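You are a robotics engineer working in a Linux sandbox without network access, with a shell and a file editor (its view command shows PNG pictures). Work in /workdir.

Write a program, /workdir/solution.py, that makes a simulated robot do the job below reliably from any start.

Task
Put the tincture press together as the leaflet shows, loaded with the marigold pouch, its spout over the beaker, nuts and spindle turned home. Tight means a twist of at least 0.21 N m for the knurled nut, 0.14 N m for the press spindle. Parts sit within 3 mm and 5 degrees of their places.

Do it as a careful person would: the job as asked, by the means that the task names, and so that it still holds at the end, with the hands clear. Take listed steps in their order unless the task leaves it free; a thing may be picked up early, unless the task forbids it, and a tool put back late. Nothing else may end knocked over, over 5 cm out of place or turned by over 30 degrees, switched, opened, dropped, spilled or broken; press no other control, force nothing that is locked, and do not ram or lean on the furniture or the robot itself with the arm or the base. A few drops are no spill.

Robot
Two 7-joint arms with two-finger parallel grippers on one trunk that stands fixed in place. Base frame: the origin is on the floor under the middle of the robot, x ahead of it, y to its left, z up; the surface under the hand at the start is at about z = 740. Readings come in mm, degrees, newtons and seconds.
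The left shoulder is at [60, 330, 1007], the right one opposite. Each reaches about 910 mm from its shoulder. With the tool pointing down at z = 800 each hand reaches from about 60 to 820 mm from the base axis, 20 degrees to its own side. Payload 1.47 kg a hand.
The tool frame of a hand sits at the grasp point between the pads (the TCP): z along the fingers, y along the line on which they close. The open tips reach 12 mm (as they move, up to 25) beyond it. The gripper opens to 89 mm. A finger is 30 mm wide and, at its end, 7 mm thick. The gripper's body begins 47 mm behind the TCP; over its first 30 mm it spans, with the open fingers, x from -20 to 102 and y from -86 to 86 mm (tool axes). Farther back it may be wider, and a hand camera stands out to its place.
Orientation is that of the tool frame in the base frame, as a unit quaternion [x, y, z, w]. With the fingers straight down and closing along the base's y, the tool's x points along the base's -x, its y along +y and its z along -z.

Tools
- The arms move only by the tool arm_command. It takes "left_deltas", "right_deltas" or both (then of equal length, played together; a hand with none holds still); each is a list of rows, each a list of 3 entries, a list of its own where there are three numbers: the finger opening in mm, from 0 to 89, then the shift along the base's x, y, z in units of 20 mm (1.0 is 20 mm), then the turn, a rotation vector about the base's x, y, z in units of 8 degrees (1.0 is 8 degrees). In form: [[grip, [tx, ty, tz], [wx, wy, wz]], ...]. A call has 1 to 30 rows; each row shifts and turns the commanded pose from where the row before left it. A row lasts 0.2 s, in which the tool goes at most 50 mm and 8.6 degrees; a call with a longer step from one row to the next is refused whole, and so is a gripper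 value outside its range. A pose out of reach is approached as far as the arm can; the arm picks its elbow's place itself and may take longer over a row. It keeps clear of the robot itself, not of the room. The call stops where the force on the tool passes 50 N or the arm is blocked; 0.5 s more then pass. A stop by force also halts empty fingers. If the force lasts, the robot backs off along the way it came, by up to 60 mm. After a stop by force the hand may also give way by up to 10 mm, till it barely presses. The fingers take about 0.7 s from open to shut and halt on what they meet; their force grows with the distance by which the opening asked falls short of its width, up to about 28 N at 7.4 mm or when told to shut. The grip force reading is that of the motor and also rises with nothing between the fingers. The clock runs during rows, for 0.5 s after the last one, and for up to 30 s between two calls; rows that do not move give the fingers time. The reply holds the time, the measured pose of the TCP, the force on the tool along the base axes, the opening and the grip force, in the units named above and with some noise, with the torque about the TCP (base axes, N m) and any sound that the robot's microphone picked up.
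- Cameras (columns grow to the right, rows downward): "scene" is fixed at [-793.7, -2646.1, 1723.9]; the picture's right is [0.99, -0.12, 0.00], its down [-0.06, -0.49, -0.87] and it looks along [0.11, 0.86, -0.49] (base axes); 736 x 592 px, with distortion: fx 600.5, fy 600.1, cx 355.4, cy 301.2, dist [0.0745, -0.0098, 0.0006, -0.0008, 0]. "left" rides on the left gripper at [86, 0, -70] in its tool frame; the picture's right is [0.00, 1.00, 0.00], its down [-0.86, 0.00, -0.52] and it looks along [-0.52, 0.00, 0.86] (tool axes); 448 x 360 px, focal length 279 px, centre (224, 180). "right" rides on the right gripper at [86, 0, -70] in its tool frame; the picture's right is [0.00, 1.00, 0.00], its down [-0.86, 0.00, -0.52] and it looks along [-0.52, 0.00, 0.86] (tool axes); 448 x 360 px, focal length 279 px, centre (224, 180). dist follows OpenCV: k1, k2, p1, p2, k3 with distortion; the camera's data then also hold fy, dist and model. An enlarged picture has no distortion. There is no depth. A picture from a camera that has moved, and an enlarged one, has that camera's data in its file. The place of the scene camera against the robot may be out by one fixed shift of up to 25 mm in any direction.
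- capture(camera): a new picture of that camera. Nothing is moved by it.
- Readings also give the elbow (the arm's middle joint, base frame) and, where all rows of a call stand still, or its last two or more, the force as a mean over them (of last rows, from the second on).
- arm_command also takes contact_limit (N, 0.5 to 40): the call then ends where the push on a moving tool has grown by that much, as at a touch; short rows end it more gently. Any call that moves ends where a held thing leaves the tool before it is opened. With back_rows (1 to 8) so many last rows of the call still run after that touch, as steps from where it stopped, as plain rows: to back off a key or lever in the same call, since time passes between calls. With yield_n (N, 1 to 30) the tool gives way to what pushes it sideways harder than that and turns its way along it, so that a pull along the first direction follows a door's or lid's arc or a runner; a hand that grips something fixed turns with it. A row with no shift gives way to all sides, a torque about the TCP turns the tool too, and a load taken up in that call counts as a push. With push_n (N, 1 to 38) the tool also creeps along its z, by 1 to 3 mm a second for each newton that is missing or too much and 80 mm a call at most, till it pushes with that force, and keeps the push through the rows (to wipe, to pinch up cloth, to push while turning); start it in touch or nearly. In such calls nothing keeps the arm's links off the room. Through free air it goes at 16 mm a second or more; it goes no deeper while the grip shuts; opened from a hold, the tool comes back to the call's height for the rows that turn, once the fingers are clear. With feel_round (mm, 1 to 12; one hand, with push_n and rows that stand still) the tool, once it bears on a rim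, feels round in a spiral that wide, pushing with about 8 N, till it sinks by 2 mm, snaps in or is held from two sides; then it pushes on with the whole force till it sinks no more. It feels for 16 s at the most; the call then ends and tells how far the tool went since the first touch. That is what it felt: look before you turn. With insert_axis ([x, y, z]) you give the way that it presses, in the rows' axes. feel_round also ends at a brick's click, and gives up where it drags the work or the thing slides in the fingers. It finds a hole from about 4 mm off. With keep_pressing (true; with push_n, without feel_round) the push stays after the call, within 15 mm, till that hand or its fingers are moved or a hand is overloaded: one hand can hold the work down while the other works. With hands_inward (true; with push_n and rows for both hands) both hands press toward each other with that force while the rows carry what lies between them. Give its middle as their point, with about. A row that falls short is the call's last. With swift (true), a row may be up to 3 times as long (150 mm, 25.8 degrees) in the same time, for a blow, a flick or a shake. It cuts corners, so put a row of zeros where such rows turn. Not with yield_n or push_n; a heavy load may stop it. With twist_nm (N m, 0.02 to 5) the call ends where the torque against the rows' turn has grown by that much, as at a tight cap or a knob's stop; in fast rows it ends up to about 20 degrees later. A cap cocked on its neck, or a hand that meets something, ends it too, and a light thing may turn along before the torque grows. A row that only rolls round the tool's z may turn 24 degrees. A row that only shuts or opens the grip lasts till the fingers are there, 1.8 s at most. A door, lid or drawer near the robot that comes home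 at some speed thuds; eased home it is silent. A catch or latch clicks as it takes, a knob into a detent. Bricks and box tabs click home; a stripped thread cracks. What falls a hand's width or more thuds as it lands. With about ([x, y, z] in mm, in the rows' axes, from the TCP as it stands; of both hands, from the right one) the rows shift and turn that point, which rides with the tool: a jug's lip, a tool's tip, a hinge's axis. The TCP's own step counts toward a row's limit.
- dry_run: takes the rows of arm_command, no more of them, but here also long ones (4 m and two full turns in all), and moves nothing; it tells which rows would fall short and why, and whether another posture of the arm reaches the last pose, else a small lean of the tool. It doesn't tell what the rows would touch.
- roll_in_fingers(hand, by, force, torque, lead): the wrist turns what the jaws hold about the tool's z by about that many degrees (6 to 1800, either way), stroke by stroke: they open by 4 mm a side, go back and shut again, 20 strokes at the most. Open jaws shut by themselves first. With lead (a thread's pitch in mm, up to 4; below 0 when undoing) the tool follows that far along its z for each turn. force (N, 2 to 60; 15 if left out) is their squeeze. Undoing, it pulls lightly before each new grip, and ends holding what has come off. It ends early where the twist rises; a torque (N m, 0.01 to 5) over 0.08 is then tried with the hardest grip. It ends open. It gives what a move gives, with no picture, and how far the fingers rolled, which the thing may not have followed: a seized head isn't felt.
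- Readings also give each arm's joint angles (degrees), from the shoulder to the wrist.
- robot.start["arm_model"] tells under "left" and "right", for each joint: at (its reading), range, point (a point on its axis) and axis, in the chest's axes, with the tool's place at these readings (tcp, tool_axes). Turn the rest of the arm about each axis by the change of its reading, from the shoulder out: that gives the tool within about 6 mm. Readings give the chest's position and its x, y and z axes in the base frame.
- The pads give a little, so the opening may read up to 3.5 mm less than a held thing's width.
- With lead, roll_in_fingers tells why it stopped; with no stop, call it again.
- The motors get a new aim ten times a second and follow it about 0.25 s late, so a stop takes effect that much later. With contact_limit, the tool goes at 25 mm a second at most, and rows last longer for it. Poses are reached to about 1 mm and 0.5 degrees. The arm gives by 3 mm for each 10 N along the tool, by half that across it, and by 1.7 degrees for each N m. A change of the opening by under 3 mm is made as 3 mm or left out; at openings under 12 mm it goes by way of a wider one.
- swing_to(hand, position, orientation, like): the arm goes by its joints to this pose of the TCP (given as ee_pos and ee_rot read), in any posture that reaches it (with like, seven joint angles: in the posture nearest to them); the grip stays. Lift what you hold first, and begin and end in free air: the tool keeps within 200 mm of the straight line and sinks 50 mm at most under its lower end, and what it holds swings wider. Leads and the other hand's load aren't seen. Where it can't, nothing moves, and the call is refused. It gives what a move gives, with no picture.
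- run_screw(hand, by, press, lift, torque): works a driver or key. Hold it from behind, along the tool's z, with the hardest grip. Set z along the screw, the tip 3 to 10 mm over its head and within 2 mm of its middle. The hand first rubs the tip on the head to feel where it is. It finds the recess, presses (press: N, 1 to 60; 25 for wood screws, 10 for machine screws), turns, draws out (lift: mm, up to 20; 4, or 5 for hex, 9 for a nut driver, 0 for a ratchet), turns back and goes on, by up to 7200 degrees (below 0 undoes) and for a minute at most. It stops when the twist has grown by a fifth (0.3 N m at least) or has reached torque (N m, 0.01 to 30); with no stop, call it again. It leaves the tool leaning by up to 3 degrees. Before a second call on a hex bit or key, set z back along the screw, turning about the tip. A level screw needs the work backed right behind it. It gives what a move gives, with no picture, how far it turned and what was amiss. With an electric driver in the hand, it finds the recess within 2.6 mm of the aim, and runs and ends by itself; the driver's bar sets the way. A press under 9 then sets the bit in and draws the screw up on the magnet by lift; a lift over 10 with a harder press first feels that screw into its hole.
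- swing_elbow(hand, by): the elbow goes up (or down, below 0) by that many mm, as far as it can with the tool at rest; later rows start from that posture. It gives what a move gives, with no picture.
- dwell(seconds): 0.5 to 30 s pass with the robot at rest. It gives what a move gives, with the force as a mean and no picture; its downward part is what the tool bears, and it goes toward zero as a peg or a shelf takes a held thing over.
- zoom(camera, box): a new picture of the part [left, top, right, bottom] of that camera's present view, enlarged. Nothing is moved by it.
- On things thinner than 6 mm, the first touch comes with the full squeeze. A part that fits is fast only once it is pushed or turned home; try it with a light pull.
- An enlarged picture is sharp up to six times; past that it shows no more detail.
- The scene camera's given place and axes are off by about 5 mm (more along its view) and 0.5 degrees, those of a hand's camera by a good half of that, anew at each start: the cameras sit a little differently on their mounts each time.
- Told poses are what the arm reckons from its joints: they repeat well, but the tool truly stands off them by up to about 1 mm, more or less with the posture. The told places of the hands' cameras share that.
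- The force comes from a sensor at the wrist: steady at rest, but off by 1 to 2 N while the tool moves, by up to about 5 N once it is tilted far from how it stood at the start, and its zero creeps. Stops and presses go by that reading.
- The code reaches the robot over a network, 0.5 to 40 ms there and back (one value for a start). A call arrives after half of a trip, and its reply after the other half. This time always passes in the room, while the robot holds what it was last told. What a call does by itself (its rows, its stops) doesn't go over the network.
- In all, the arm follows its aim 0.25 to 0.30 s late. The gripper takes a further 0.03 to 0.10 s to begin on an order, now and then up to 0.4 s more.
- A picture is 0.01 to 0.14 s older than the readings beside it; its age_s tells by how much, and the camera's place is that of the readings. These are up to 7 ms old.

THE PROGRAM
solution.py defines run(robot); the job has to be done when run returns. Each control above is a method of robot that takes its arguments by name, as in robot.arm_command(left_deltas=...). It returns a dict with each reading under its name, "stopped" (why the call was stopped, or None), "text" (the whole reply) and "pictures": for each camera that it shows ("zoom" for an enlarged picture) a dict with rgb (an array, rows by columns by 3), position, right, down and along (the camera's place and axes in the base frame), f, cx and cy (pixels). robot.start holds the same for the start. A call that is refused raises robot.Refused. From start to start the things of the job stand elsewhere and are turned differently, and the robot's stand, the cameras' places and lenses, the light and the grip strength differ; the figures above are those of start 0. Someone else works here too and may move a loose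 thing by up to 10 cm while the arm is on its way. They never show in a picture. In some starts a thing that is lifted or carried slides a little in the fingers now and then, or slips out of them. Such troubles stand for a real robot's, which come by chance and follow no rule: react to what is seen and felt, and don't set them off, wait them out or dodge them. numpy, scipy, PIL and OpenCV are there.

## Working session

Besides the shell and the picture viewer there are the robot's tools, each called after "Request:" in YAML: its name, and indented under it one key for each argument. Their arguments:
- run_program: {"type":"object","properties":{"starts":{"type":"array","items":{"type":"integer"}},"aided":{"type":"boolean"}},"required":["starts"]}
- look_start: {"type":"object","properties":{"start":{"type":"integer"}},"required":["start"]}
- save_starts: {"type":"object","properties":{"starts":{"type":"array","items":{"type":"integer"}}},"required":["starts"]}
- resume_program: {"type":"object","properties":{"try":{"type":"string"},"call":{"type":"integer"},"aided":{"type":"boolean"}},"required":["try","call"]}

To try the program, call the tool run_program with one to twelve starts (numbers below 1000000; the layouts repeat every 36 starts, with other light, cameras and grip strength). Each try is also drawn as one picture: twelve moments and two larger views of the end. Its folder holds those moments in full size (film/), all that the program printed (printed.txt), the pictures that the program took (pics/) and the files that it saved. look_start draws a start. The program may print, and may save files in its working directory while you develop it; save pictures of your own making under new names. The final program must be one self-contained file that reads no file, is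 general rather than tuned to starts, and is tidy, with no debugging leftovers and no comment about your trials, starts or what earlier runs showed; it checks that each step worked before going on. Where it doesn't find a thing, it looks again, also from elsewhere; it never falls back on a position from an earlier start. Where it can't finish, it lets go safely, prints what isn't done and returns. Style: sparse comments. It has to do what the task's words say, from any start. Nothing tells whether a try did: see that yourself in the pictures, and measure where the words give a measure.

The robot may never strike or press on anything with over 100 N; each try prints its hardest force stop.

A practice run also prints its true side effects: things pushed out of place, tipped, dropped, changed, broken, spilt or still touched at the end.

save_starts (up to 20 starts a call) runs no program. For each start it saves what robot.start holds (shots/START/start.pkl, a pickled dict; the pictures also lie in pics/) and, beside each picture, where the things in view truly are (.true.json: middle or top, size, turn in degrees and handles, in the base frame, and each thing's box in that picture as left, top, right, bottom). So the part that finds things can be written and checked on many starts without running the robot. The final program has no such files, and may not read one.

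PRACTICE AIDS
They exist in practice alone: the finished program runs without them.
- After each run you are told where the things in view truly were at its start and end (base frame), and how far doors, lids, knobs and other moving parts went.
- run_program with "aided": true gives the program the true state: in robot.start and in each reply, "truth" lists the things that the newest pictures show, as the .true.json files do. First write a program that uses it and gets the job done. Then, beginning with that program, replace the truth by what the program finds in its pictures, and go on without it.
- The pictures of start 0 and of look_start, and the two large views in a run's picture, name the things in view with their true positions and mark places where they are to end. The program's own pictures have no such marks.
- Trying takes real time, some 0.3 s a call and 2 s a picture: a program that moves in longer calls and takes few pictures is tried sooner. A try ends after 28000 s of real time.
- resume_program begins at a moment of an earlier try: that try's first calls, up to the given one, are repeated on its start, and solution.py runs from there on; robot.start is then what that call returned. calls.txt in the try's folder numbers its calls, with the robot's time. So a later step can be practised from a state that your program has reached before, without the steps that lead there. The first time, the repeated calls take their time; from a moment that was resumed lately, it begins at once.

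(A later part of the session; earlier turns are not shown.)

```bash
cd /workdir && cat src/a_head.py src/b_shape.py src/c_parts.py
```

```text
"""Assembles the tincture press.  Lengths are in mm, angles in degrees, poses are 4 x 4 matrices."""
import collections
import functools
import itertools
from dataclasses import dataclass

import cv2
import numpy as np
from scipy import ndimage
from scipy.spatial.transform import Rotation

TABLE = 740.0
UP = np.array([0.0, 0.0, 1.0])


class Trouble(Exception):
    """A step did not work."""


class Lost(Trouble):
    """A loose part is not where it was thought to be."""


# ---------------------------------------------------------------- poses

def pose(position=(0, 0, 0), turn=(0, 0, 0)):
    """A pose from a position and a rotation vector, or a stack of poses from stacks of them."""
    position, turn = np.broadcast_arrays(np.asarray(position, float), np.asarray(turn, float))
    T = np.tile(np.eye(4), (*position.shape[:-1], 1, 1))
    T[..., :3, :3] = Rotation.from_rotvec(np.radians(turn).reshape(-1, 3)).as_matrix().reshape(T[..., :3, :3].shape)
    T[..., :3, 3] = position
    return T


def spin(angle):
    return pose(turn=np.multiply.outer(angle, UP))


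def tool_pose(position, yaw, tilt=0.0, roll=0.0):
    """Fingers down, the camera's side toward yaw; tilt swings the finger tips toward that side."""
    T = spin(yaw) @ pose(turn=np.multiply.outer(tilt, (0, -1, 0)))
    return pose(position) @ T @ pose(turn=np.multiply.outer(np.add(roll, 180), (1, 0, 0)))


def tool_angles(T):
    yaw, pitch, roll = Rotation.from_matrix(T[:3, :3]).as_euler("ZYX", degrees=True)
    return np.array([yaw, -pitch, wrap(roll - 180)])


def inverse(T):
    return np.linalg.inv(T)


def apply(T, points):
    return np.asarray(points, float) @ np.swapaxes(T[..., :3, :3], -1, -2) + (T[:, None] if T.ndim > 2 else T)[..., :3, 3]


def raised(T, height):
    return pose(height * UP) @ T


def turned(T, turn, about):
    return pose(about, turn) @ pose(-np.asarray(about)) @ T


def turn_between(A, B):
    return Rotation.from_matrix(B[:3, :3] @ A[:3, :3].T).as_rotvec(degrees=True)


def bearing(v):
    return np.degrees(np.arctan2(v[..., 1], v[..., 0]))


def yaw_of(T):
    return bearing(T[..., :3, 0])


def lean_of(T):
    return float(np.degrees(np.arccos(np.clip(T[2, 2], -1, 1))))


def upright(T):
    return T[2, 2] > 0.9


def wrap(angle, period=360.0):
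    return (angle + period / 2) % period - period / 2


def heading(angle):
    a = np.radians(angle)
    return np.stack([np.cos(a), np.sin(a), 0 * a], -1)


def length(v):
    return np.linalg.norm(v, axis=-1)


def unit(v):
    return v / np.maximum(length(v), 1e-9)[..., None]


def grid(*axes):
    return np.stack(np.meshgrid(*axes, indexing="ij"), -1).reshape(-1, len(axes)).astype(float)


def span(reach, step):
    return np.arange(-reach, reach + step / 2, step)


# ---------------------------------------------------------------- shapes

class Shape:
    """A part in its own frame (origin at the middle of its foot): solids, and the edges that a picture shows."""

    def __init__(self, glass=False, details=None, beneath=None):
        self.drums, self.boxes, self.walls, self.sides, self.curves = [], [], [], [], []
        self.glass, self.details, self.beneath = glass, details, beneath

    def drum(self, radius, z0, z1, bore=0.0, at=(0, 0)):
        self.drums.append((*at, bore, radius, z0, z1))
        return self

    def box(self, x0, x1, y0, y1, z0, z1):
        self.boxes.append(np.sort([[x0, y0, z0], [x1, y1, z1]], 0).astype(float))
        return self

    def ring(self, radius, z, at=(0, 0), arc=(0, 360)):
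        count = int(np.clip(radius * 3, 24, 72) * (arc[1] - arc[0]) / 360)
        out = heading(arc[0] + (np.arange(count) + 0.5) / count * (arc[1] - arc[0]))
        self.curves.append((radius * out + [*at, z], np.cross(UP, out)))
        return self

    def line(self, a, b, spacing=3.0):
        a, b = np.array([a, b], float)
        count = max(3, int(length(b - a) / spacing))
        self.curves.append((a + (np.arange(count)[:, None] + 0.5) / count * (b - a), np.tile(unit(b - a), (count, 1))))
        return self

    def square(self, half, z):
        for out in heading(np.arange(4) * 90):
            middle, along = half * out + z * UP, 0.75 * half * np.cross(UP, out)
            self.line(middle - along, middle + along, half / 6)
        return self

    def side(self, a, b, z0, z1):
        """An upright face that runs from a to b with the solid on its left; its outline counts as an edge."""
        self.sides.append((*Shape().line((*a, 0), (*b, 0), 5).curves[0], z0, z1))
        return self

    def wall(self, radius, z0, z1, at=(0, 0)):
        self.walls.append((*at, radius, z0, z1))
        return self

    def edges(self, eye, close=False, tipped=False):
        """Points and tangents of the edges as seen from eye; some show only from close by, or when it has tipped over."""
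        curves = self.curves + [more.edges(eye) for more, shown in ((self.details, close), (self.beneath, tipped)) if more and shown]
        for points, tangents, z0, z1 in self.sides:
            facing = np.cross(tangents[0], UP) @ (eye - points[0]) > 0
            curves.append((points + (z0 if facing else z1) * UP, tangents))
        for x, y, radius, z0, z1 in self.walls:
            away = eye[:2] - (x, y)
            if length(away) > 1.6 * radius:
                zs = np.linspace(z0, z1, int(np.clip((z1 - z0) / 2, 5, 20)))
                for out in heading(bearing(away) + np.degrees(np.arccos(radius / length(away))) * np.array([-1, 1])):
                    curves.append(((x, y, 0) + radius * out + zs[:, None] * UP, np.tile(UP, (len(zs), 1))))
        return np.vstack([c[0] for c in curves]), np.vstack([c[1] for c in curves])

    def hides(self, points, eye, grow):
        """Which of the points its solids, grown by so much, hide from eye."""
        hidden = np.zeros(len(points), bool)
        if self.glass:
            return hidden
        ray = eye - points
        ray = np.where(np.abs(ray) < 1e-9, 1e-9, ray)
        for low, high in self.boxes:
            a, b = (low - grow - points) / ray, (high + grow - points) / ray
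            enter, leave = np.minimum(a, b).max(1), np.maximum(a, b).min(1)
            hidden |= (enter < leave) & (leave > 0) & (enter < 1)
        for x, y, bore, radius, z0, z1 in self.drums:
            a, b = (z0 - grow - points[:, 2]) / ray[:, 2], (z1 + grow - points[:, 2]) / ray[:, 2]
            enter, leave = np.maximum(np.minimum(a, b), 0), np.minimum(np.maximum(a, b), 1)
            start, way = points[:, :2] - (x, y), ray[:, :2]
            nearest = np.clip(-(start * way).sum(1) / (way * way).sum(1), enter, np.maximum(enter, leave))
            near, r0, r1 = (length(start + t[:, None] * way) for t in (nearest, enter, leave))
            hidden |= (enter < leave) & (near < radius + grow) & (np.maximum(r0, r1) > (bore - grow if bore else -1))
        return hidden

    def prisms(self, T):
        """The solids at pose T as rows of x, y, yaw, half sizes, radius, bore and top."""
        if not upright(T):
            corners = apply(T, self.corners())
            middle, size, yaw = cv2.minAreaRect(corners[:, :2].astype(np.float32))
            return np.array([[*middle, yaw, size[0] / 2, size[1] / 2, 0, 0, corners[:, 2].max()]])
        rows = [(x, y, z1, 0, 0, radius, bore) for x, y, bore, radius, _, z1 in self.drums]
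        rows += [(*(low + high)[:2] / 2, high[2], *(high - low)[:2] / 2, 0, 0) for low, high in self.boxes]
        rows = np.array(rows, float)
        tops = apply(T, rows[:, :3])
        return np.column_stack([tops[:, :2], np.full(len(rows), yaw_of(T)), rows[:, 3:], tops[:, 2]])

    def corners(self):
        points = [(x, y, z) + radius * heading(np.linspace(0, 360, 4 * int(2 + radius / 8), endpoint=False))
                  for x, y, _, radius, *ends in self.drums for z in ends]
        points += [grid(*(np.linspace(a, b, 2 + int((b - a) / 15)) for a, b in zip(low, high))) for low, high in self.boxes]
        return np.vstack(points)


def finger_reach(gap):
    """How far the finger tips stand beyond the TCP."""
    return np.sqrt(55 ** 2 - (np.clip(gap, 0, 89) / 2 - 8.985) ** 2) - 30.04


def finger_shape(gap):
    shape, y, z = Shape(), gap / 2, finger_reach(gap)
    lines = [((-12, 0.12, -1.4), (11, 0.12, -1.4), 1.4), ((-14.5, 0.12, -5), (-14.5, 0.12, -34), 1.4),
             ((16.13, 7.04, -4), (16.13, 7.04, -9 if gap > 70 else -12 if gap > 30 else -26), 0.6),
             ((16.13, 2.8, -2.66), (16.13, 6.2, -2.66), 0.35)]
    if gap < 60:
        lines.append(((7.83, 14.07, -12), (7.83, 14.07, -30), 1.5))
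    if gap < 30:
        lines.append(((7.83, 9.5, -11.47), (7.83, 12.3, -11.47), 0.35))
    for s in (-1, 1):
        for a, b, spacing in lines:
            shape.line(np.add(a, (0, y, z)) * (1, s, 1), np.add(b, (0, y, z)) * (1, s, 1), spacing)
        shape.box(-15, 16, s * y, s * (y + 7), z - 45, z - 1)
        shape.box(-8, 8, s * (y + 7), s * (y + 14), z - 45, z - 11)
        shape.box(-14, 14, s * (y + 2), s * (y + 16), -75, z - 38)
        shape.box(-14, 14, s * (y + 2), s * (y + 50), -75, z - 48)
    return shape


def gripper_balls(gap):
    """The gripper and its camera as rows of x, y, z and radius in the tool frame."""
    y, z = gap / 2, finger_reach(gap)
    half = [grid((-16, -8, 0, 8, 16), (y, y + 7), z - np.array([0, 12, 24, 36]), [0]),
            grid((-8, 0, 8), [y + 14], z - np.array([9, 19, 29]), [0]),
            np.linspace((0, y + 9, z - 44, 14), (0, 42 + 0.38 * gap, -41 - 0.3 * gap, 14), 4),
            np.linspace((0, 42 + 0.38 * gap, -41 - 0.3 * gap, 14), (0, 40, -100, 14), 4)[1:],
            [(4, 30, -70, 25), (4, 10, -70, 25), (0, 16, -110, 38), (0, 16, -135, 38)]]
    half = np.vstack(half)
    middle = [[(-45, 0, -92, 20), (-45, 0, -110, 20), (93, 0, -80, 23), (72, 0, -95, 14), (52, 0, -110, 14)],
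              grid([0], [0], np.arange(-160, -281, -30), [43])]
    return np.vstack([half, half * (1, -1, 1, 1), *middle])


# ---------------------------------------------------------------- the parts

RODS = ((0, 72), (0, -72))
ROD_TOP = 211.4
FULLY = 89


@dataclass(eq=False)
class Kind:
    name: str
    shape: Shape
    radius: float = 0   # of the room that it takes on the table
    rings: list = ()    # radius and height of the circles that it is spotted by
    probe: tuple = ()   # radius and height of the circle where its colour is read
    tint: tuple = ()    # log of red to green and of blue to green against the table's, and their scatter
    period: float = 0   # the turn after which it looks the same; 0 if it is round
    width: float = 0    # between the fingers
    squeeze: float = 3.2  # by which the opening asked falls short of that
    low: float = 0      # of the finger tips above its foot
    lift: float = 45    # till it is free of where it stood
    stand: float = 0    # of its foot above the table, in the rack
    rack: Shape = None  # the piece of the rack that it stands in
    lies: tuple = ()    # the tilts at which it comes to rest when it has tipped over
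    waists: list = ()   # height and width of where it is gripped then; it is stood up by the first

    def lying(self, tilt, yaw, middle):
        """Its pose when it rests on the table at this tilt."""
        T = spin(yaw) @ pose(turn=(0, tilt, 0))
        corners = apply(T, self.shape.corners())
        return pose((*(middle - (corners.min(0) + corners.max(0)) / 2)[:2], TABLE - corners[:, 2].min())) @ T


def base_shape():
    shape = Shape().drum(33, 0, 58).drum(40, 0, 16).box(-45, 50, -97, 97, 0, 13).box(-112, 0, -42, 42, 0, 13)
    shape.ring(33, 58).ring(40, 14).ring(22, 16, (-80.3, 0)).ring(24.8, 16, (-80.3, 0))
    shape.side((50, -76), (50, 76), 0, 13).side((-112, 24), (-112, -24), 0, 13)
    shape.side((28, 97), (-34, 97), 0, 13).side((-34, -97), (28, -97), 0, 13)
    shape.side((-49, 92), (-104, 43), 0, 13).side((-104, -43), (-49, -92), 0, 13)
    for at in RODS:
        shape.drum(10.9, 0, 58, at=at).ring(10.9, 58, at)
    return shape


def pan_shape():
    shape = Shape().drum(52.3, 0, 4).drum(52.3, 0, 20, 51).drum(4, 0, 11.5).box(-73, -52, -6.2, 6.2, 2, 12)
    shape.ring(52.25, 20.1, arc=(-170, 170)).ring(50.8, 20.1, arc=(-170, 170)).ring(2.7, 12).ring(4.05, 11.1)
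    for s, at in zip((1, -1), RODS):
        shape.drum(12, 0, 5, 4.5, at).box(-8, 8, s * 52, s * 66, 0, 5)
        shape.ring(12, 5, at, (s * 90 - 125, s * 90 + 125)).ring(4.35, 5, at)
        for y, z in ((6.25, 11.8), (5, 11.8), (6.2, 2.3)):
            shape.line((-55, s * y, z), (-72, s * y, z), 1.5)
    return shape


def bar_shape():
    shape = Shape().box(-14, 14, -88, 88, 0, 16).drum(12, 16, 24, 6.4).ring(12, 24).ring(7.8, 24)
    for s, at in zip((1, -1), RODS):
        shape.ring(4.6, 16, at).side((s * 13.9, -s * 84), (s * 13.9, s * 84), 0, 16).side((s * 11, s * 88), (-s * 11, s * 88), 0, 16)
    return shape


def wheel_shape():
    shape = Shape().drum(38, 2, 8, 30).drum(35, 0, 10, 33).box(-12, 12, -12, 12, 0, 20)
    shape.ring(39, 5).ring(29, 5).square(12, 20).square(7.3, 20)
    for out in heading(np.arange(4) * 90):
        for across in (-4, 4):
            shape.line(*(r * out + across * np.cross(UP, out) + 5 * UP for r in (14, 27)))
    return shape


def drain_shape():
    grooves = round_shape(26, 12, [(r + step, 12) for r in (9.6, 13.6, 17.6, 21.6) for step in (0, 1.35)])
    shape = Shape(details=grooves, beneath=Shape().ring(25.3, 0).ring(5.5, 0))
    return shape.drum(26, 0, 12).ring(25, 12).ring(4.4, 12).wall(25.6, 1, 11)


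def pouch_shape():
    shape = Shape(beneath=Shape().ring(19.8, 0)).drum(23.5, 6, 36).drum(19.5, 0, 42)
    return shape.ring(24.3, 28).ring(19.8, 42.3).wall(24.3, 12, 30)


def plate_shape():
    shape = round_shape(26, 8, [(26, 8), (26, 0.5), (11.9, 24), (7.8, 24), (12, 8)])
    return shape.drum(12, 8, 24, 5.5).wall(12, 9, 23)


def nut_shape():
    shape = Shape(beneath=Shape().ring(8.8, 0).ring(4.3, 0)).drum(13.5, 5, 15).drum(13, 5, 16, 4.3).drum(9, 0, 5)
    return shape.ring(13.05, 16).ring(4.3, 16).ring(13.7, 5).wall(14, 6, 14)


def spindle_shape():
    shape = Shape(beneath=Shape().ring(5, 0.5).wall(5, 2, 34).wall(6, 59, 83))
    shape.drum(5, 0, 57).drum(6, 57, 85).drum(13.5, 85, 99).drum(4.9, 99, 115)
    return shape.ring(13.7, 99).ring(13.8, 85.5).wall(14, 86, 98).wall(5, 36, 55)


def head_shape():
    shape = Shape().box(-4.9, 4.9, -4.9, 4.9, 0, 16).square(5, 16.2).square(5, 0)
    for corner in 5 * np.sqrt(2) * heading(45 + np.arange(4) * 90):
        shape.line(corner + 2 * UP, corner + 15 * UP, 2)
    return shape


def round_shape(radius, height, rings, bore=0.0, wall=None, glass=False):
    shape = Shape(glass).drum(radius, 0, height, bore)
    for ring in rings:
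        shape.ring(*ring)
    return shape.wall(radius, *wall) if wall else shape


GREY = (-0.15, 0.15, 0.2)
GOLD = (-0.03, -0.7, 0.2)
BASE = Kind("press base", base_shape(), 100, [(33, 58), (40, 14)], (22, 58), (-0.7, 0.1, 0.2), 360)
ROD = Kind("rod", Shape().drum(3.84, 58, ROD_TOP - 1).ring(3, ROD_TOP).wall(3.84, 120, 182).wall(4, 189, 207))
BEAKER = Kind("beaker", round_shape(21, 38, [(21, 38), (19.45, 38), (21, 0.5)], wall=(2, 36), glass=True), 21,
              [(20.2, 38)], (10, 10), (-0.05, 0.05, 0.25), width=41.3, low=21, lies=(90,), waists=[(22, 41.3)])
PAN = Kind("juice pan", pan_shape(), 60, [(52, 20)], (30, 4), GREY, 360, width=4.9, squeeze=FULLY, low=6)
DRAIN = Kind("drain plate", drain_shape(), 26, [(25.3, 12), (4.4, 12)], (24, 12), GREY,
             width=51.3, low=2.5, lies=(90, 180), waists=[(6, 51.3)])
BASKET = Kind("press basket", round_shape(29, 62, [(29.1, 62), (26.8, 62), (29, 0)], 26.7, (4, 58)), 29,
              [(28, 62)], (28, 62), GREY, width=57.5, low=42, lies=(90,), waists=[(36, 57.5)])
POUCH = Kind("marigold pouch", pouch_shape(), 25, [(23.5, 32)], (12, 42), (-0.05, -0.25, 0.12),
             width=46.5, squeeze=8, low=28, lies=(90,), waists=[(22, 46.5)])
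PLATE = Kind("pressing plate", plate_shape(), 26, [(26, 8), (12, 24), (8, 24)], (20, 8), GREY,
             width=23.7, low=10, lies=(131, 180), waists=[(4, 51.3)])
TUBE = Kind("spacer tube", round_shape(9, 112, [(8.9, 112), (5.85, 112), (9, 0)], 4.7, (6, 108)), 9,
            [(9, 112), (5.5, 112)], (7.5, 112), GREY, width=17.6, squeeze=FULLY, low=91, lift=55, stand=8,
            rack=Shape().box(-22, 22, -28, 28, -8, 0).drum(4, 0, 55), lies=(90,), waists=[(90, 17.6), (56, 17.6), (20, 17.6)])
BAR = Kind("crossbar", bar_shape(), 20, [(12, 24), (7.5, 24)], (10, 24), GOLD, 180, width=28, squeeze=4.5, low=2.5)
NUT = Kind("knurled nut", nut_shape(), 14, [(13.5, 16), (4.3, 16)], (9, 16), GOLD,
           width=27.7, low=3.5, lies=(90, 180), waists=[(10.5, 27.7)])
SPINDLE = Kind("press spindle", spindle_shape(), 14, [(13.7, 99)], (10.5, 99), GREY, width=27.7, squeeze=FULLY, low=83, stand=4,
               rack=Shape().box(-25, 25, -25, 25, -4, 32), lies=(84.3,), waists=[(92, 27.7), (38, 9.8)])
HEAD = Kind("square head of the spindle", head_shape(), period=90)
WHEEL = Kind("handwheel", wheel_shape(), 39, [(39, 5), (29, 5)], (34, 9), (0.9, 0.15, 0.3), 90, width=23.9, low=11.5)


@dataclass(eq=False)
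class Step:
    kind: Kind
    onto: Kind
    seat: tuple         # of its foot in the frame of that part, where it is let go
    depth: float        # that it slides on
    sink: float = 0     # that it goes on from there, by its weight or its thread
    pitch: float = 0
    tight: float = 0    # N m


LEAFLET = (
    Step(BEAKER, BASE, (-80.3, 0, 14), 4),
    Step(PAN, BASE, (0, 0, 58), ROD_TOP - 58),
    Step(DRAIN, PAN, (0, 0, 4), 8),
    Step(BASKET, DRAIN, (0, 0, 0), 12),
    Step(POUCH, BASKET, (0, 0, 34), 28, 22),
    Step(PLATE, BASKET, (0, 0, 54), 8),
    *(Step(TUBE, BASE, (*at, 63), ROD_TOP - 63) for at in RODS),
    Step(BAR, BASE, (0, 0, 175), ROD_TOP - 175),
    *(Step(NUT, BASE, (*at, 198.5), ROD_TOP - 198.5, 7.5, 1.25, 0.21) for at in RODS),
    Step(SPINDLE, BAR, (0, 0, -34), 58, 11.8, 3, 0.14),
    Step(WHEEL, HEAD, (0, 0, 0), 16),
)


class Part:
    def __init__(self, kind, place):
        self.kind, self.shape, self.place = kind, kind.shape, place

    @property
    def at(self):
        return self.place[:3, 3]

    @property
    def middle(self):
        corners = self.shape.corners()
        return apply(self.place, (corners.min(0) + corners.max(0)) / 2)

    @property
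    def on_side(self):
        return abs(self.place[2, 2]) < 0.9

    @property
    def turning(self):
        """Whether a turn about the upright changes its looks."""
        return bool(self.kind.period or self.on_side)

    def outline(self, margin):
        """Points round the part, so far out."""
        points = apply(self.place, self.shape.edges(np.array([500.0, 0.0, 500.0]), tipped=not upright(self.place))[0][::3])
        return (points[:, None] + margin * heading(yaw_of(self.place) + np.arange(0, 360, 90))).reshape(-1, 3)
```

```bash
cd /workdir && cat src/e_arm.py src/f_plan.py
```

```text
# ---------------------------------------------------------------- the arms

REACH = 644  # from the shoulder to the wrist


class Arm:
    def __init__(self, robot, hand):
        self.robot, self.hand = robot, hand
        self.side = 1 if hand == "left" else -1
        self.shoulder = np.add(robot.start["chest position"], robot.start["arm_model"][hand]["point"][1])
        self.mount, self.table_tint = np.eye(4), np.zeros(2)
        self.opening, self.load, self.width, self.grasp, self.source = 89.0, None, None, None, None
        self.rest = tool_pose((340, 410 * self.side, 1130), 0, 20)
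        self.read(robot.start)
        self.aim, self.free_force, self.free_torque = self.tool, self.force, self.torque
        first = robot.start["pictures"][hand]
        axes = Rotation.from_matrix(np.stack([first[axis] for axis in ("right", "down", "along")], 1))
        self.camera = inverse(self.tool) @ pose(first["position"], axes.as_rotvec(degrees=True))
        self.focal, self.frame = first["f"], np.array(first["rgb"].shape[1::-1])

    def read(self, reply):
        self.tool = pose(reply[self.hand + "_ee_pos"], Rotation.from_quat(reply[self.hand + "_ee_rot"]).as_rotvec(degrees=True))
        self.force = np.array(reply.get(self.hand + "_mean force", reply[self.hand + "_contact_force"]))
        self.torque = np.array(reply[self.hand + "_wrist_torque"])
        self.gap, self.effort = reply[self.hand + "_finger_gap"], reply[self.hand + "_grasp_force"]
        self.joints, self.stopped = reply[self.hand + "_joint angles"], reply["stopped"]
        if self.load:
            self.load.place = self.tool @ self.grasp

    def rows(self, poses):
        """The rows that lead through the poses, in the tenths of a mm that the arm counts in."""
        shifts = np.diff(np.round([T[:3, 3] for T in poses], 1), axis=0) / 20
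        return [[self.opening, shift.tolist(), (turn_between(*pair) / 8).tolist()]
                for shift, pair in zip(shifts, itertools.pairwise(poses))]

    def play(self, poses, **options):
        """Commands these poses one after the other; False if the arm stopped on the way."""
        aims = [self.aim]
        for T in poses:
            last = aims[-1]
            shift, turn = (T - last)[:3, 3], turn_between(last, T)
            count = int(max(length(shift) / 48, length(turn) / 8.4)) + 1
            aims += [pose(k / count * shift) @ turned(last, k / count * turn, last[:3, 3]) for k in range(1, count + 1)]
        rows = self.rows(aims)
        for first in range(0, len(rows), 30):
            self.read(self.robot.arm_command(**{self.hand + "_deltas": rows[first:first + 30]}, **options))
            if self.stopped:
                self.aim = self.tool
                if "row's line" in self.stopped:
                    way = unit((aims[-1] - aims[0])[:3, 3])
                    self.aim = pose(way * (way @ (self.tool - aims[0])[:3, 3])) @ aims[0]
                break
        else:
            self.aim = aims[-1]
        if self.load and not self.holds(self.width):
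            part, self.load = self.load, None
            raise Lost(f"the {part.kind.name} slipped from the fingers")
        return not self.stopped

    def can_follow(self, poses):
        rows = self.rows([self.aim, *poses[::-1][::1 + len(poses) // 30][::-1]])
        reply = self.robot.dry_run(**{self.hand + "_deltas": rows})
        log("DRY", reply["text"]) if "fall short" in reply["text"] else None  # DEV
        return "fall short" not in reply["text"]

    def move(self, poses):
        """Goes through poses that should be free, and comes to rest."""
        arrived = self.play(poses + poses[-1:] * 3)
        if arrived and length((self.tool - self.aim)[:3, 3]) > 1.6:
            log("LATE", (self.tool - self.aim)[:3, 3], self.joints, self.robot.last["text"])  # DEV
            arrived = self.play([self.aim] * 6)
        miss, twist = (self.tool - self.aim)[:3, 3], turn_between(self.aim, self.tool)
        log("MISS", miss, twist) if length(miss) > 1.6 or length(twist) > 0.9 else None  # DEV
        # The tool moves in steps of 1 mm and 0.6 degrees; a miss of more than half a step means that the aim is off.
        self.aim = pose(miss - np.clip(miss, -0.6, 0.6)) @ turned(self.aim, twist - np.clip(twist, -0.35, 0.35), self.aim[:3, 3])
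        if not arrived or length(miss) > 5:
            raise Trouble(f"the {self.hand} arm was stopped on its way")

    def settle(self, T, point):
        """Goes to T, and then by whole steps till this point of the tool frame is as near its place as it can be."""
        self.move([T])
        for _ in range(3):
            miss = apply(T, point) - apply(self.tool, point)
            self.move([pose(np.round(miss)) @ self.tool])
            if np.abs(apply(T, point) - apply(self.tool, point))[:2].max() < 0.65:
                return

    def probe(self, rise, limit, gently=(0, 0)):
        """Goes up or down till it feels limit newtons, at a creep over so many mm at the start and the end; True at a touch."""
        steps, distance = [0.0], abs(rise)
        while steps[-1] < distance:
            creep = steps[-1] < gently[0] or steps[-1] >= distance - gently[1]
            steps.append(min(steps[-1] + 1, distance) if creep else min(steps[-1] + 4.5, distance - gently[1]))
        if distance < 0.5 or self.play([raised(self.aim, np.sign(rise) * step) for step in steps[1:]], contact_limit=limit):
            return False
        if "as much as was asked" not in self.stopped:
            raise Trouble(f"the {self.hand} arm was stopped on its way")
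        return True

    def grip(self, opening):
        self.opening = float(np.clip(opening, 0, 89))
        self.play([self.aim])

    def tare(self):
        self.free_force, self.free_torque = self.force, self.torque

    def holds(self, width):
        return abs(self.gap - width) < 2.6 and "left the tool" not in (self.stopped or "")

    def swing(self, T):
        """Goes to T by the joints, into the plain elbow-up posture."""
        like = [-20, -50, 8, 140, 10, 60, -10]
        orientation = Rotation.from_matrix(T[:3, :3]).as_quat().tolist()
        self.read(self.robot.swing_to(hand=self.hand, position=T[:3, 3].tolist(), orientation=orientation, like=like))
        self.aim = self.tool

    def coordinates(self, T):
        """Position, yaw, tilt and roll, with the yaw counted on from the arm's own bearing as the wrist does."""
        (yaw, tilt, roll), out = tool_angles(T), bearing(T[:3, 3] - self.shoulder)
        return np.array([*T[:3, 3], out + wrap(yaw - out), tilt, roll])

    def posture(self, tools):
        """For each pose the room left to the joints' limits (about in mm, below 0 out of reach), the wrist and the elbow."""
        tcp, z = tools[:, :3, 3], tools[:, :3, 2]
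        out = unit((tcp - 247 * z - self.shoulder) * (1, 1, 0))
        forearm = out
        for _ in range(4):
            bend = unit(forearm - z * (forearm * z).sum(1)[:, None])
            bend *= np.sign((bend * np.cross(np.cross(out, UP), z)).sum(1))[:, None]
            wrist = tcp - 247 * z - 76 * bend
            far = length(wrist - self.shoulder)
            line = (wrist - self.shoulder) / far[:, None]
            under = unit(line * line[:, 2:] - UP)
            corner = np.arccos(np.clip((far ** 2 + 351.2 ** 2 - 297.7 ** 2) / (2 * 351.2 * far), -1, 1))[:, None]
            forearm = np.cos(corner + 0.222) * line + np.sin(corner + 0.222) * under
        elbow = wrist - 351.2 * (np.cos(corner) * line + np.sin(corner) * under)
        pitch = np.degrees(np.arctan2((forearm * bend).sum(1), (forearm * z).sum(1)))
        roll = np.degrees(np.arccos(np.clip((bend * tools[:, :3, 0]).sum(1), -1, 1)))
        room = np.min([REACH - far, far - 205, 3 * (pitch - 16), 3 * (160 - roll)], 0)
        return room, wrist, elbow

    def within_reach(self, tools):
        """The poses, drawn in toward the shoulder where they are too far out."""
        for _ in range(4):
            out = self.posture(tools)[1] - self.shoulder
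            tools = pose(-unit(out * (1, 1, 0)) * np.maximum(length(out) - REACH + 5, 0)[:, None]) @ tools
        return tools

    def capture(self):
        return Picture(self.robot.capture(camera=self.hand)["pictures"][self.hand], self)

    def zoom(self, box):
        return Picture(self.robot.zoom(camera=self.hand, box=[float(v) for v in box])["pictures"]["zoom"], self)

    def close_up(self, points):
        """An enlarged picture that holds these points."""
        local = apply(inverse(self.tool @ self.camera @ self.mount), points)
        pixels = self.frame / 2 + self.focal * local[:, :2] / np.maximum(local[:, 2:], 20)
        low, high = np.clip([pixels.min(0), pixels.max(0)], 0, self.frame)
        size = self.frame * np.clip(((high - low + 10) / self.frame).max(), 1 / 6, 1)
        corner = np.clip((low + high - size) / 2, 0, self.frame - size)
        return self.zoom([*corner, *(corner + size)]) if size[0] < self.frame[0] else self.capture()

    def overview(self):
        """The whole view at twice the size, pieced together from four enlarged quarters brought to one exposure."""
        whole = self.capture()
        width, height = self.frame // 2
        corners = [(u, v) for v in (0, height) for u in (0, width)]
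        quarters = [self.zoom([u, v, u + width, v + height]).rgb for u, v in corners]
        gains = [whole.rgb[v:v + height, u:u + width].mean() / rgb.mean() for (u, v), rgb in zip(corners, quarters)]
        quarters = [(rgb * gain / max(gains)).astype(np.uint8) for rgb, gain in zip(quarters, gains)]
        whole.rgb = np.vstack([np.hstack(quarters[:2]), np.hstack(quarters[2:])])
        whole.f, whole.centre = 2 * whole.f, 2 * whole.centre + 0.5
        return whole


# ---------------------------------------------------------------- room to move

def gaps(balls, prisms, give=0.0):
    """The distance from each ball (x, y, z, radius) to each upright prism, whose top is taken lower by give."""
    x, y, yaw, half_x, half_y, radius, bore, top = prisms.T.astype(np.float32)
    balls = balls.astype(np.float32)[..., None]
    dx, dy = balls[..., 0, :] - x, balls[..., 1, :] - y
    cos, sin = np.cos(np.radians(yaw)), np.sin(np.radians(yaw))
    across = np.hypot(np.maximum(abs(dx * cos + dy * sin) - half_x, 0), np.maximum(abs(dy * cos - dx * sin) - half_y, 0))
    across = np.maximum(np.maximum(across - radius, bore - across), 0)
    return np.hypot(across, np.maximum(balls[..., 2, :] - top + give, 0)) - balls[..., 3, :]


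def as_balls(points):
    return np.column_stack([points, np.zeros(len(points))])


def block(x0, x1, y0, y1, top):
    return [(x0 + x1) / 2, (y0 + y1) / 2, 0, abs(x1 - x0) / 2, abs(y1 - y0) / 2, 0, 0, top]


def clearance(arm, tools, balls, prisms, give=0.0):
    """For each pose and each prism near by, the least distance from the balls that the tool carries and from the forearm."""
    _, wrist, elbow = arm.posture(tools)
    links = wrist[:, None] + np.array([0, 0.25, 0.5])[:, None] * (elbow - wrist)[:, None]
    centres = np.concatenate([apply(tools, balls[:, :3]), links], 1)
    radii = np.broadcast_to(np.append(balls[:, 3], [60, 55, 55])[:, None], (*centres.shape[:2], 1))
    balls = np.concatenate([centres, radii], -1)
    near = gaps(balls[:, ::5].reshape(-1, 4), prisms).min(0) < 120
    near[0] = True
    return np.vstack([gaps(batch, prisms[near], give).min(1) for batch in np.array_split(balls, 1 + len(tools) // 40)])


def route(arm, goal, prisms):
    """Poses that lead up, across and down to the goal, as low as the prisms allow, and less tilted aloft if need be."""
    balls = gripper_balls(max(arm.gap, arm.opening))
    if arm.load:
        balls = np.vstack([balls, as_balls(apply(arm.grasp, arm.load.shape.corners()))])
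    start, end = arm.coordinates(arm.aim), arm.coordinates(goal)
    for most, height in grid((90, 30), np.arange(min(start[2], end[2]), 1220, 20)):
        corners = np.array([start, start, end, end])
        corners[1:3, 2] = np.maximum(corners[1:3, 2], height)
        corners[1:3, 4] = np.clip(corners[1:3, 4], -most, most)
        legs = [np.linspace(a, b, 1 + int(np.ceil(max(length((b - a)[:3]) / 44, length((b - a)[3:]) / 7.8))))
                for a, b in itertools.pairwise(corners)]
        path, across = np.vstack(legs), np.repeat([False, True, False], [len(leg) for leg in legs])
        tools = arm.within_reach(tool_pose(path[:, :3], *path[:, 3:].T))
        crooked = (length(tools[:, :3, 3] - path[:, :3]) > 3) | (most < 90)
        free = clearance(arm, tools, balls, prisms).min(1)
        aloft = apply(tools[across], balls[:, :3])[..., 2].min() > TABLE + (80 if arm.load else 135)
        if aloft and free[across].min() > 18 and (free[crooked] > 8).all() and arm.posture(tools)[0].min() > -3:
            return list(tools[np.append(length(np.diff(path, axis=0)) > 0.01, True)])
    raise Trouble(f"the {arm.hand} arm has no free way")


# ---------------------------------------------------------------- choosing a hold

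Grip = collections.namedtuple("Grip", "width holds costs")
PLAY = 16  # by which the fingers are wider than a part when they come down round it
TILTS = (-20, -10, 0, 5, 10, 15, 20, 25, 30, 36, 42)


def pinch(width, low, ways, tilts=TILTS, gain=4):
    """The poses of the tool, in a part's frame, that hold it about the axis of each way (a pose and its cost)."""
    holds, costs = [], []
    for tilt in tilts:
        # The pads' lower corner stays at the height low, and the axis crosses their end up to gain higher.
        inset = np.clip(gain / np.tan(np.radians(max(abs(tilt), 1))), gain + 1, 15) * (1 if tilt >= 0 else -1)
        hold = tool_pose((-inset, 0, low), 0, tilt) @ pose((15 * np.sign(inset), 0, -finger_reach(width)))
        holds += [way @ hold for way, _ in ways]
        costs += [cost + (tilt / 10) ** 2 * (2 if tilt < 0 else 1) for _, cost in ways]
    return Grip(width, np.array(holds), np.array(costs))


@functools.cache
def grips_of(kind):
    """The ways to grip a kind; only the first is sure enough to mount it."""
    if kind is PAN:
        ways = [(spin(angle) @ pose((48.6, 0, 0)) @ spin(turn), 0) for angle in (0, 25, 50, 130, 150, -150, -130, -50, -25) for turn in (90, -90)]
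        grip = pinch(kind.width, kind.low, ways, (-10, -5, 0, 5, 10, 15))
        return [grip._replace(costs=grip.costs + [abs(tool_angles(hold)[1]) for hold in grip.holds])]
    if kind is BAR:
        sides = [(pose((0, along, 0)) @ spin(90), abs(along) / 3) for along in (0, -25, 25)]
        return [pinch(kind.width, kind.low, sides), pinch(23.7, 17.3, [(spin(angle), 20) for angle in range(0, 180, 20)], gain=1.5)]
    return [pinch(kind.width, kind.low, [(np.eye(4), 0)])]


def waist_grip(part, height, width):
    """The ways to grip a part that has tipped over, at this height of its own, with the pads' lower corner."""
    waist, holds, costs = apply(part.place, height * UP), [], []
    inset = np.clip((waist[2] - TABLE - 2) / 1.42, 2.5, 12)
    for side, tilt in grid((-90, 90), np.arange(-30, 61, 10)):
        tool = tool_pose(waist, bearing(part.place[:3, 1]) + side, tilt)
        holds.append(inverse(part.place) @ tool @ pose((np.sign(tilt) * (15 - inset), 0, inset - finger_reach(width))))
        costs.append((tilt / 20) ** 2)
    return Grip(width, np.array(holds), np.array(costs))


def release(part, hold):
    """The cost of letting go a tipped part that is held so, and its pose then: as upright and as low as the hand allows."""
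    kind, balls, options = part.kind, gripper_balls(part.kind.waists[0][1]), []
    for tilt in [0] + [tilt for tilt in (30, 60, 75) if tilt < lean_of(part.place) - 55 and not kind.rack]:
        T = pose(turn=(0, tilt, 0))
        foot = apply(T, kind.shape.corners())[:, 2].min()
        hand = (apply(T @ hold, balls[:, :3])[:, 2] - balls[:, 3]).min() - 8
        drop = 0 if kind.rack else max(foot - hand, 0)
        options.append((drop + tilt / 2, raised(T, drop - foot)))
    return min(options, key=lambda option: option[0])


def strain(arm, tools, gap, prisms, rise):
    """What each of these poses costs for being near things or near the end of the reach, also when raised by rise."""
    flat = tools.reshape(-1, 4, 4)
    room = np.minimum(arm.posture(flat)[0], arm.posture(raised(flat, rise))[0])
    turn = wrap(yaw_of(flat) - bearing(flat[:, :3, 3] - arm.shoulder))
    able = (room > 6) & (np.abs(turn) < 150) & (arm.side * flat[:, 1, 3] > -260) & (flat[:, 2, 2] < -0.15)
    cost = np.full(len(flat), np.inf)
    if able.any():
        free = np.maximum(clearance(arm, flat[able], gripper_balls(gap), prisms, 4), 0.1)
        cramped = np.where(free.min(1) > 3.5, (300 / free ** 2).sum(1), np.inf)
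        cost[able] = cramped + 150 / (room[able] + 5) + (turn[able] / 80) ** 2
    return cost.reshape(tools.shape[:-2])


class Station:
    """Places where a part is taken or left, with the strain of each arm, hold and turn of the part there."""

    def __init__(self, arms, kind, grip, places, prisms, play=PLAY, rise=None):
        turns = spin(np.arange(0, 360 if abs(places[0][2, 2]) > 0.9 else 1, kind.period or 10))
        self.arms, self.grip, self.places = arms, grip, np.vstack([place @ turns for place in places])
        tools = self.places @ grip.holds[:, None]
        self.costs = np.array([strain(arm, tools, grip.width + play, prisms, rise or kind.lift) for arm in arms])


Carry = collections.namedtuple("Carry", "cost arm width hold source target")


def best_carry(source, target):
    """The cheapest way to bring a part from one station to another."""
    total = source.costs.min(2) + target.costs.min(2) + source.grip.costs
    arm, hold = best = np.unravel_index(total.argmin(), total.shape)
    ends = [end.places[end.costs[best].argmin()] for end in (source, target)]
    return Carry(total[best], source.arms[arm], source.grip.width, source.grip.holds[hold], *ends)


def best_stroke(arms, part, prisms):
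    """The arm, the starting pose and the clockwise sweep with which a threaded part is turned best."""
    _, holds, costs = grips_of(part.kind)[0]
    tools = pose(part.at) @ spin(np.arange(360, 0, -10)) @ holds[:, None]
    first = worst = np.array([strain(arm, tools, part.kind.width + 10, prisms, 35) for arm in arms]) + costs[:, None]
    totals = []
    for steps in range(1, 22):
        worst = np.maximum(worst, np.roll(first, -steps, 2))
        totals.append(worst + 400 / steps)
    steps, arm, *start = np.unravel_index(np.argmin(totals), np.shape(totals))
    if np.isinf(np.min(totals)):
        raise Trouble(f"no arm can turn the {part.kind.name}")
    return arms[arm], tools[tuple(start)], 10 * (steps + 1)
```

```bash
cd /workdir && sed -n 1,290p src/h_job.py
```

```text
# ---------------------------------------------------------------- the job

HOVER = 65


def stood_back(tool):
    """The pose from which the camera looks nearly straight down on what was under the fingers."""
    return pose(-50 * heading(yaw_of(tool))) @ tool


class Thread:
    """A threaded part on its way home: where its axis is felt, how far it has to go and how hard it turns."""

    def __init__(self, step, part, home):
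        self.step, self.part, self.pivot = step, part, np.array([*part.at[:2], home])
        self.to_go = self.length = step.sink / step.pitch * 360
        self.twists, self.passes, self.best = [], 0, 0.0

    def place(self, angle, ahead=0):
        """The part's pose, turned clockwise by angle, once it has gone on by so many more degrees."""
        return pose(self.pivot + max(self.to_go - ahead, 0) * self.step.pitch / 360 * UP, -angle * UP)

    def done(self):
        # The pads slip over a knurl, and each slow pass draws it up a little more; the margin asked shrinks with them.
        return self.best > self.step.tight * max(1.3 - 0.04 * self.passes, 1) or self.passes > 24

    def feel(self, twist):
        self.twists.append(twist)
        self.best = max(self.best, np.mean(self.twists[-4:]))
        if sum(twist < 0.1 for twist in self.twists) > 9 or len(self.twists) > 90:
            self.passes += max(self.twists) > 0.15
            self.twists = []

    def stroke(self, arm, sweep):
        """Turns the gripped part clockwise, giving way to side forces and creeping wherever the twist rises."""
        hold, first = inverse(self.place(0)) @ arm.aim, yaw_of(arm.aim)
        angle, slack = 0.0, np.zeros(3)
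        for _ in range(600):
            push = arm.force - arm.free_force
            twist = (arm.torque - arm.free_torque + np.cross(arm.tool[:3, 3] - self.pivot, push) / 1000)[2]
            log("  turn", self.to_go, angle, push, round(twist, 3), self.best, self.passes, arm.gap, self.pivot[:2], arm.tool[2, 3], bool(arm.stopped))  # DEV
            if self.twists:
                self.feel(twist)
            else:
                ahead, across = heading(yaw_of(arm.aim)), heading(yaw_of(arm.aim) + 90)
                self.pivot += 0.08 * (push @ across) * across
                slack += apply(spin(angle), 0.08 * (push @ ahead) * ahead)
            rate, rows = (0.6, 1) if self.twists else (8, 9) if self.to_go > 200 else (1.2, 30)
            steps = [step for step in rate * np.arange(1, rows + 1) if angle + step < sweep + 0.1]
            if self.done() or not steps:
                break
            poses = [self.place(angle + step, step) @ pose(slack) @ hold for step in steps]
            if self.twists:
                arm.play(poses * 3)
            elif not arm.play(poses, twist_nm=0.1):
                self.twists = [0.0] * 4
            gone = wrap(first - angle - yaw_of(arm.aim))
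            self.to_go, angle = self.to_go - gone, angle + gone
        self.twists, self.part.place = [], self.place(0)
        arm.grip(self.step.kind.width + 10)


class Job(Bench):
    def __init__(self, robot):
        super().__init__(robot)
        self.threads, self.dropped = {}, set()
        self.taps = itertools.cycle(sorted((tap for tap in grid(span(2, 1), span(2, 1)) if tap.sum() % 2 == 0), key=length)[1:])

    def onto(self, step):
        return next(part for part in self.press if part.kind is step.onto)

    def seat(self, step):
        return self.onto(step).place @ pose(step.seat)

    def rise(self, step):
        """How far above its seat a part is brought in."""
        return max(step.depth + 25, TABLE + ROD_TOP + 20 - self.seat(step)[2, 3])

    def guides(self, step):
        """The parts that lead the step's part to its seat."""
        if step.onto is not BASE or step.kind is BEAKER:
            return [self.onto(step)]
        return [rod for rod in self.press[1:3] if length((rod.place - self.seat(step))[:2, 3]) < 100]

    def plan(self, step):
        """The part to take, how to carry it, and whether that is to its seat or only to a better place."""
        kind, options = step.kind, []
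        for part in [part for part in self.loose if part.kind is kind]:
            if upright(part.place):
                target = Station(self.arms, kind, grips_of(kind)[0], [self.seat(step)], self.prisms(but=part), 9, self.rise(step))
                cost, carry, direct = self.way(part, grips_of(kind), target, self.prisms(but=part))
                options.append((cost, part, carry, direct))
            else:
                cost, carry = self.righting(part)
                options.append((cost + 500, part, carry, False))
        if not options:
            raise Lost(f"no {kind.name} was found")
        cost, part, carry, direct = min(options, key=lambda option: option[0])
        log("PLAN", kind.name, "direct" if direct else "RELAY", cost, carry.arm.hand, carry.width, tool_angles(carry.source @ carry.hold), tool_angles(carry.target @ carry.hold), carry.source[:3, 3], carry.target[:3, 3], lean_of(carry.source), lean_of(carry.target))  # DEV
        if np.isinf(cost):
            raise Trouble(f"no arm can bring the {kind.name} to its place")
        return part, carry, direct

    def way(self, part, grips, target, prisms):
        """The cost of bringing the part to the target, the first carry, and whether that is the only one."""
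        sources = [Station(self.arms, part.kind, grip, [part.place], prisms) for grip in grips]
        carry = best_carry(sources[0], target)
        options = [(carry.cost, carry, True)]
        if carry.cost > 120 and not (part.kind.rack and upright(part.place)):
            for place in self.free_places(part, lean_of(part.place), (part.at + self.press[0].at) / 2 - (100, 0, 0), 80):
                between = [Station(self.arms, part.kind, grip, [place], prisms) for grip in grips]
                carry = min(map(best_carry, sources, between), key=lambda carry: carry.cost)
                options.append((carry.cost + best_carry(between[0], target).cost + 40, carry, False))
        return min(options, key=lambda option: option[0])

    def righting(self, part):
        """The cost of standing a part up again, in its rack or on the table, and the first carry."""
        kind, grips = part.kind, [waist_grip(part, *waist) for waist in part.kind.waists]
        prisms = np.vstack([self.prisms(but=part), block(0, 1200, -800, 800, TABLE + 2)])
        if kind.rack:
            standing = [other for other in self.loose if upright(other.place)]
            places = [rack.place for rack in self.racks if rack.kind is kind and not any(crowds(rack, other) for other in standing)]
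        else:
            places = self.free_places(part, 0, (450, 0.7 * part.at[1], TABLE), 12)
        if not places:
            raise Trouble(f"there is no room to stand the {kind.name} up")
        costs, rests = map(np.array, zip(*(release(part, hold) for hold in grips[0].holds)))
        target = Station(self.arms, kind, grips[0]._replace(holds=rests @ grips[0].holds), places, prisms, 9, kind.lift + 20)
        target.costs += costs[:, None]
        cost, carry, direct = self.way(part, grips, target, prisms)
        return cost, carry._replace(target=carry.target @ release(part, carry.hold)[1]) if direct else carry

    def free_places(self, part, tilt, near, count):
        """Places on the bare table, not far from near, where the part could rest at this tilt."""
        prisms, corners = self.prisms(but=part), part.shape.corners()
        turns = np.array([part.kind.lying(tilt, yaw, np.zeros(3)) for yaw in range(0, 360 if 10 < tilt < 170 else part.kind.period or 1, 45)])
        room = length(apply(turns[0], corners)[:, :2]).max() + (15 if upright(part.place) else 40)
        spots = self.free_table[self.free_table[:, 3] > room, :3]
        spots = spots[np.argsort(length(spots - near))]
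        places = (pose(spots * (1, 1, 0))[:, None] @ turns).reshape(-1, 4, 4)
        free = (place for place in places if gaps(as_balls(apply(place, corners)), prisms).min() > 25)
        return list(itertools.islice(free, 0, 3 * count, 3))

    def follow_press(self, pictures):
        """Makes sure that the press still stands where it did; returns the little by which the pictures shift it."""
        frame = [Part(part.kind, part.place) for part in self.press[:3]]
        score = locate(frame, pictures, self.press[3:] + self.loose)
        log("frame", score, vec(inverse(self.press[0].place) @ frame[0].place)); keep(pictures[0], "frame", frame + self.press[3:])  # DEV
        if score < 0.2:
            raise Lost("the press is not where it was")
        return frame[0].place @ inverse(self.press[0].place)

    def measure_seat(self, step, carry):
        """Goes through the carry's last stretch with the hand empty; returns the seat as that hand sees it."""
        arm, guides, radius = carry.arm, self.guides(step), max(step.kind.radius + 6, 16)
        over, entry = raised(carry.target, self.rise(step)) @ carry.hold, raised(self.seat(step), step.depth)
        turn, marks = inverse(self.seat(step)) @ carry.target, [apply(entry, grid((-radius, radius), (-radius, radius), (-20, 10)))]
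        stands = [stood_back(over)]
        if len(guides) > 1:
            marks = [apply(rod.place, grid((-12, 12), (-12, 12), (ROD_TOP - 20, ROD_TOP + 10))) for rod in guides]
            stands = [stood_back(pose((rod.at - over[:3, 3]) * (1, 1, 0)) @ over) for rod in guides]
        wholes, pictures = [], []
        for stand in stands:
            self.go(arm, stand, afresh=not pictures)
            arm.grip(step.kind.width + 9)
            wholes.append(arm.capture())
            pictures += [arm.close_up(mark) for mark in marks]
        shift = self.follow_press(wholes + pictures)
        for part in self.press:
            part.place = shift @ part.place
        self.go(arm, raised(self.seat(step) @ turn, step.depth + 25) @ carry.hold)
        pictures += [arm.close_up(mark) for mark in marks]
        seen, others = [Part(guide.kind, guide.place) for guide in guides], [part for part in self.parts() if part not in guides]
        score = min(locate([part], pictures, others, sag=1) for part in seen)
        before, after = (np.array([part.at for part in parts]) for parts in (guides, seen))
        swing = wrap(bearing(after[-1] - after[0]) - bearing(before[-1] - before[0]))
        seat = pose((after - before).mean(0)) @ self.seat(step) @ spin(swing) @ turn
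        if step.onto is HEAD:
            seat = seen[0].place @ turn
        log("seat", score, vec(inverse(self.seat(step)) @ seat @ inverse(turn)), seat[:3, 3], length(after[-1] - after[0]), off(seen[0])); [keep(p, "seat", seen + others) for p in pictures]  # DEV
        if score < 0.2:
            raise Lost(f"the seat of the {step.kind.name} is not where it was")
        return seat

    def take(self, part, carry):
        """Grips the part and lifts it; False if it stands so far off that the hold should be chosen anew."""
        arm, hold, kind, others = carry.arm, carry.hold, part.kind, self.parts(but=part)
        part.place, planned = carry.source, carry.source[:3, 3]
        self.go(arm, raised(part.place @ hold, HOVER), afresh=True)
        arm.grip(carry.width + PLAY)
        pictures = [arm.close_up(part.outline(12))]
        score = locate([part], pictures, others, 9)
        log("hover", kind.name, score, part.at - planned, off(part)); keep(pictures[0], "hover", part)  # DEV
        if kind in self.dropped and self.lies_otherwise(part, score, pictures):
            return False
        if score < 0.3:
            self.loose.remove(part)
            raise Lost(f"the {kind.name} is not where it was")
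        if length(part.at - planned) > 7:
            return False
        arm.move([raised(part.place @ hold, 45)])
        if arm.probe(-45, 3.5, (0, 3)):
            if arm.tool[2, 3] > (part.place @ hold)[2, 3] + 2:
                raise Lost(f"something is in the way at the {kind.name}")
            arm.move([raised(arm.aim, 1)])
        pictures.append(arm.close_up(part.outline(5)))
        seen = Part(kind, part.place)
        score = locate([seen], pictures[1:], others, 3)
        log("low", score, seen.at - part.at, off(seen)); keep(pictures[1], "low", seen)  # DEV
        if score < 0.25 or length(seen.at - part.at) > 3:
            raise Lost(f"the {kind.name} is not where it was")
        refine([part], pictures, others, (1, 1, 1, 0, 0, part.turning), (1.5, 1, 0.6, 0.5))
        arm.grip(carry.width - kind.squeeze)
        if arm.effort < 10:
            arm.grip(arm.opening - 3)
        grasp = inverse(hold)
        grasp[::2, 3] = apply(inverse(arm.tool), part.at)[::2]
        log("grip", arm.gap, arm.effort, arm.force, "grasp", (grasp - inverse(hold))[:3, 3], "y", apply(inverse(arm.tool), part.at)[1] - grasp[1, 3])  # DEV
        if not arm.holds(carry.width):
            arm.grip(carry.width + PLAY)
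            raise Lost(f"the fingers missed the {kind.name}")
        self.loose.remove(part)
        arm.load, arm.width, arm.grasp, arm.source = part, carry.width, grasp, part.place
        if arm.probe(kind.lift, 12):
            raise Trouble(f"the {kind.name} is stuck")
        self.check_load(arm)
        return True

    def lies_otherwise(self, part, score, pictures):
        """Whether close pictures show that a part that was dropped lies otherwise than thought; if so, its pose is put right."""
        kind, others = part.kind, self.parts(but=part)
        patch = part.middle + flat_changes(14, 2)[:, :3]
        fits = [(score, part)]
        for tilt in (0, *kind.lies) if not kind.rack else ():
            if abs(tilt - lean_of(part.place)) > 10 or (tilt and score < 0.35):
                other = spot_lying(kind, tilt, patch, pictures, others, 1.5)
                fits.append((locate([other], pictures, others, 3), other))
        log("lies", [(round(float(fit[0]), 2), round(lean_of(fit[1].place))) for fit in fits])  # DEV
        score, best = max(fits, key=lambda fit: fit[0] + 0.1 * (fit[1] is part or upright(fit[1].place)))
        if kind is BEAKER and ends_mixed_up(best, pictures[0]):
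            best = Part(kind, best.place @ pose(38 * UP, (180, 0, 0)))
        if score < 0.4 or length(best.at - part.at) < 5:
            return False
        part.place = best.place
        return True

    def check_load(self, arm):
        if locate_load(arm, [arm.close_up(arm.load.outline(8))]) < 0.25:
            raise Trouble(f"the {arm.load.kind.name} sits askew in the fingers")

    def let_go(self, arm):
        part, arm.load = arm.load, None
        # Eased off by steps, the pouch drops straight down.
        for play in {POUCH: (-5, -2, 1, 9), PAN: (15,)}.get(part.kind, (9,)):
            arm.grip(arm.width + play)
        return part

    def set_down(self, arm, place):
        """Stands the load on the table or in its rack."""
        kind = arm.load.kind
        self.go(arm, raised(place, kind.lift + 15) @ inverse(arm.grasp))
        locate_load(arm, [arm.close_up(arm.load.outline(8))])
        if kind.rack and upright(place):
            self.insert(arm, place, kind.rack.prisms(place)[:, -1].max() - place[2, 3])
        else:
            arm.move([raised(place, 25) @ inverse(arm.grasp)])
            arm.probe(-31, 3, (0, 12))
        part = self.let_go(arm)
        part.place = place
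        self.loose.append(part)
        arm.move([raised(arm.aim, 45)])

    def mount(self, arm, step, seat):
        """Carries the load to the press and brings it down on its seat."""
        def over_seat(height):
            return raised(seat, height) @ inverse(arm.grasp)

        self.go(arm, stood_back(over_seat(self.rise(step))))
        self.follow_press([arm.capture()])
        self.check_load(arm)
        self.go(arm, over_seat(self.rise(step)))
        if self.rise(step) > step.depth + 25:
            if arm.probe(step.depth + 25 - self.rise(step), 5):
                raise Trouble(f"something is in the way of the {step.kind.name}")
            self.check_load(arm)
        self.insert(arm, seat, step.depth)

    def insert(self, arm, seat, depth):
        """Brings the load down on the seat; where it stands on a rim or jams, it tries again a little to the side."""
        first = arm.grasp
```

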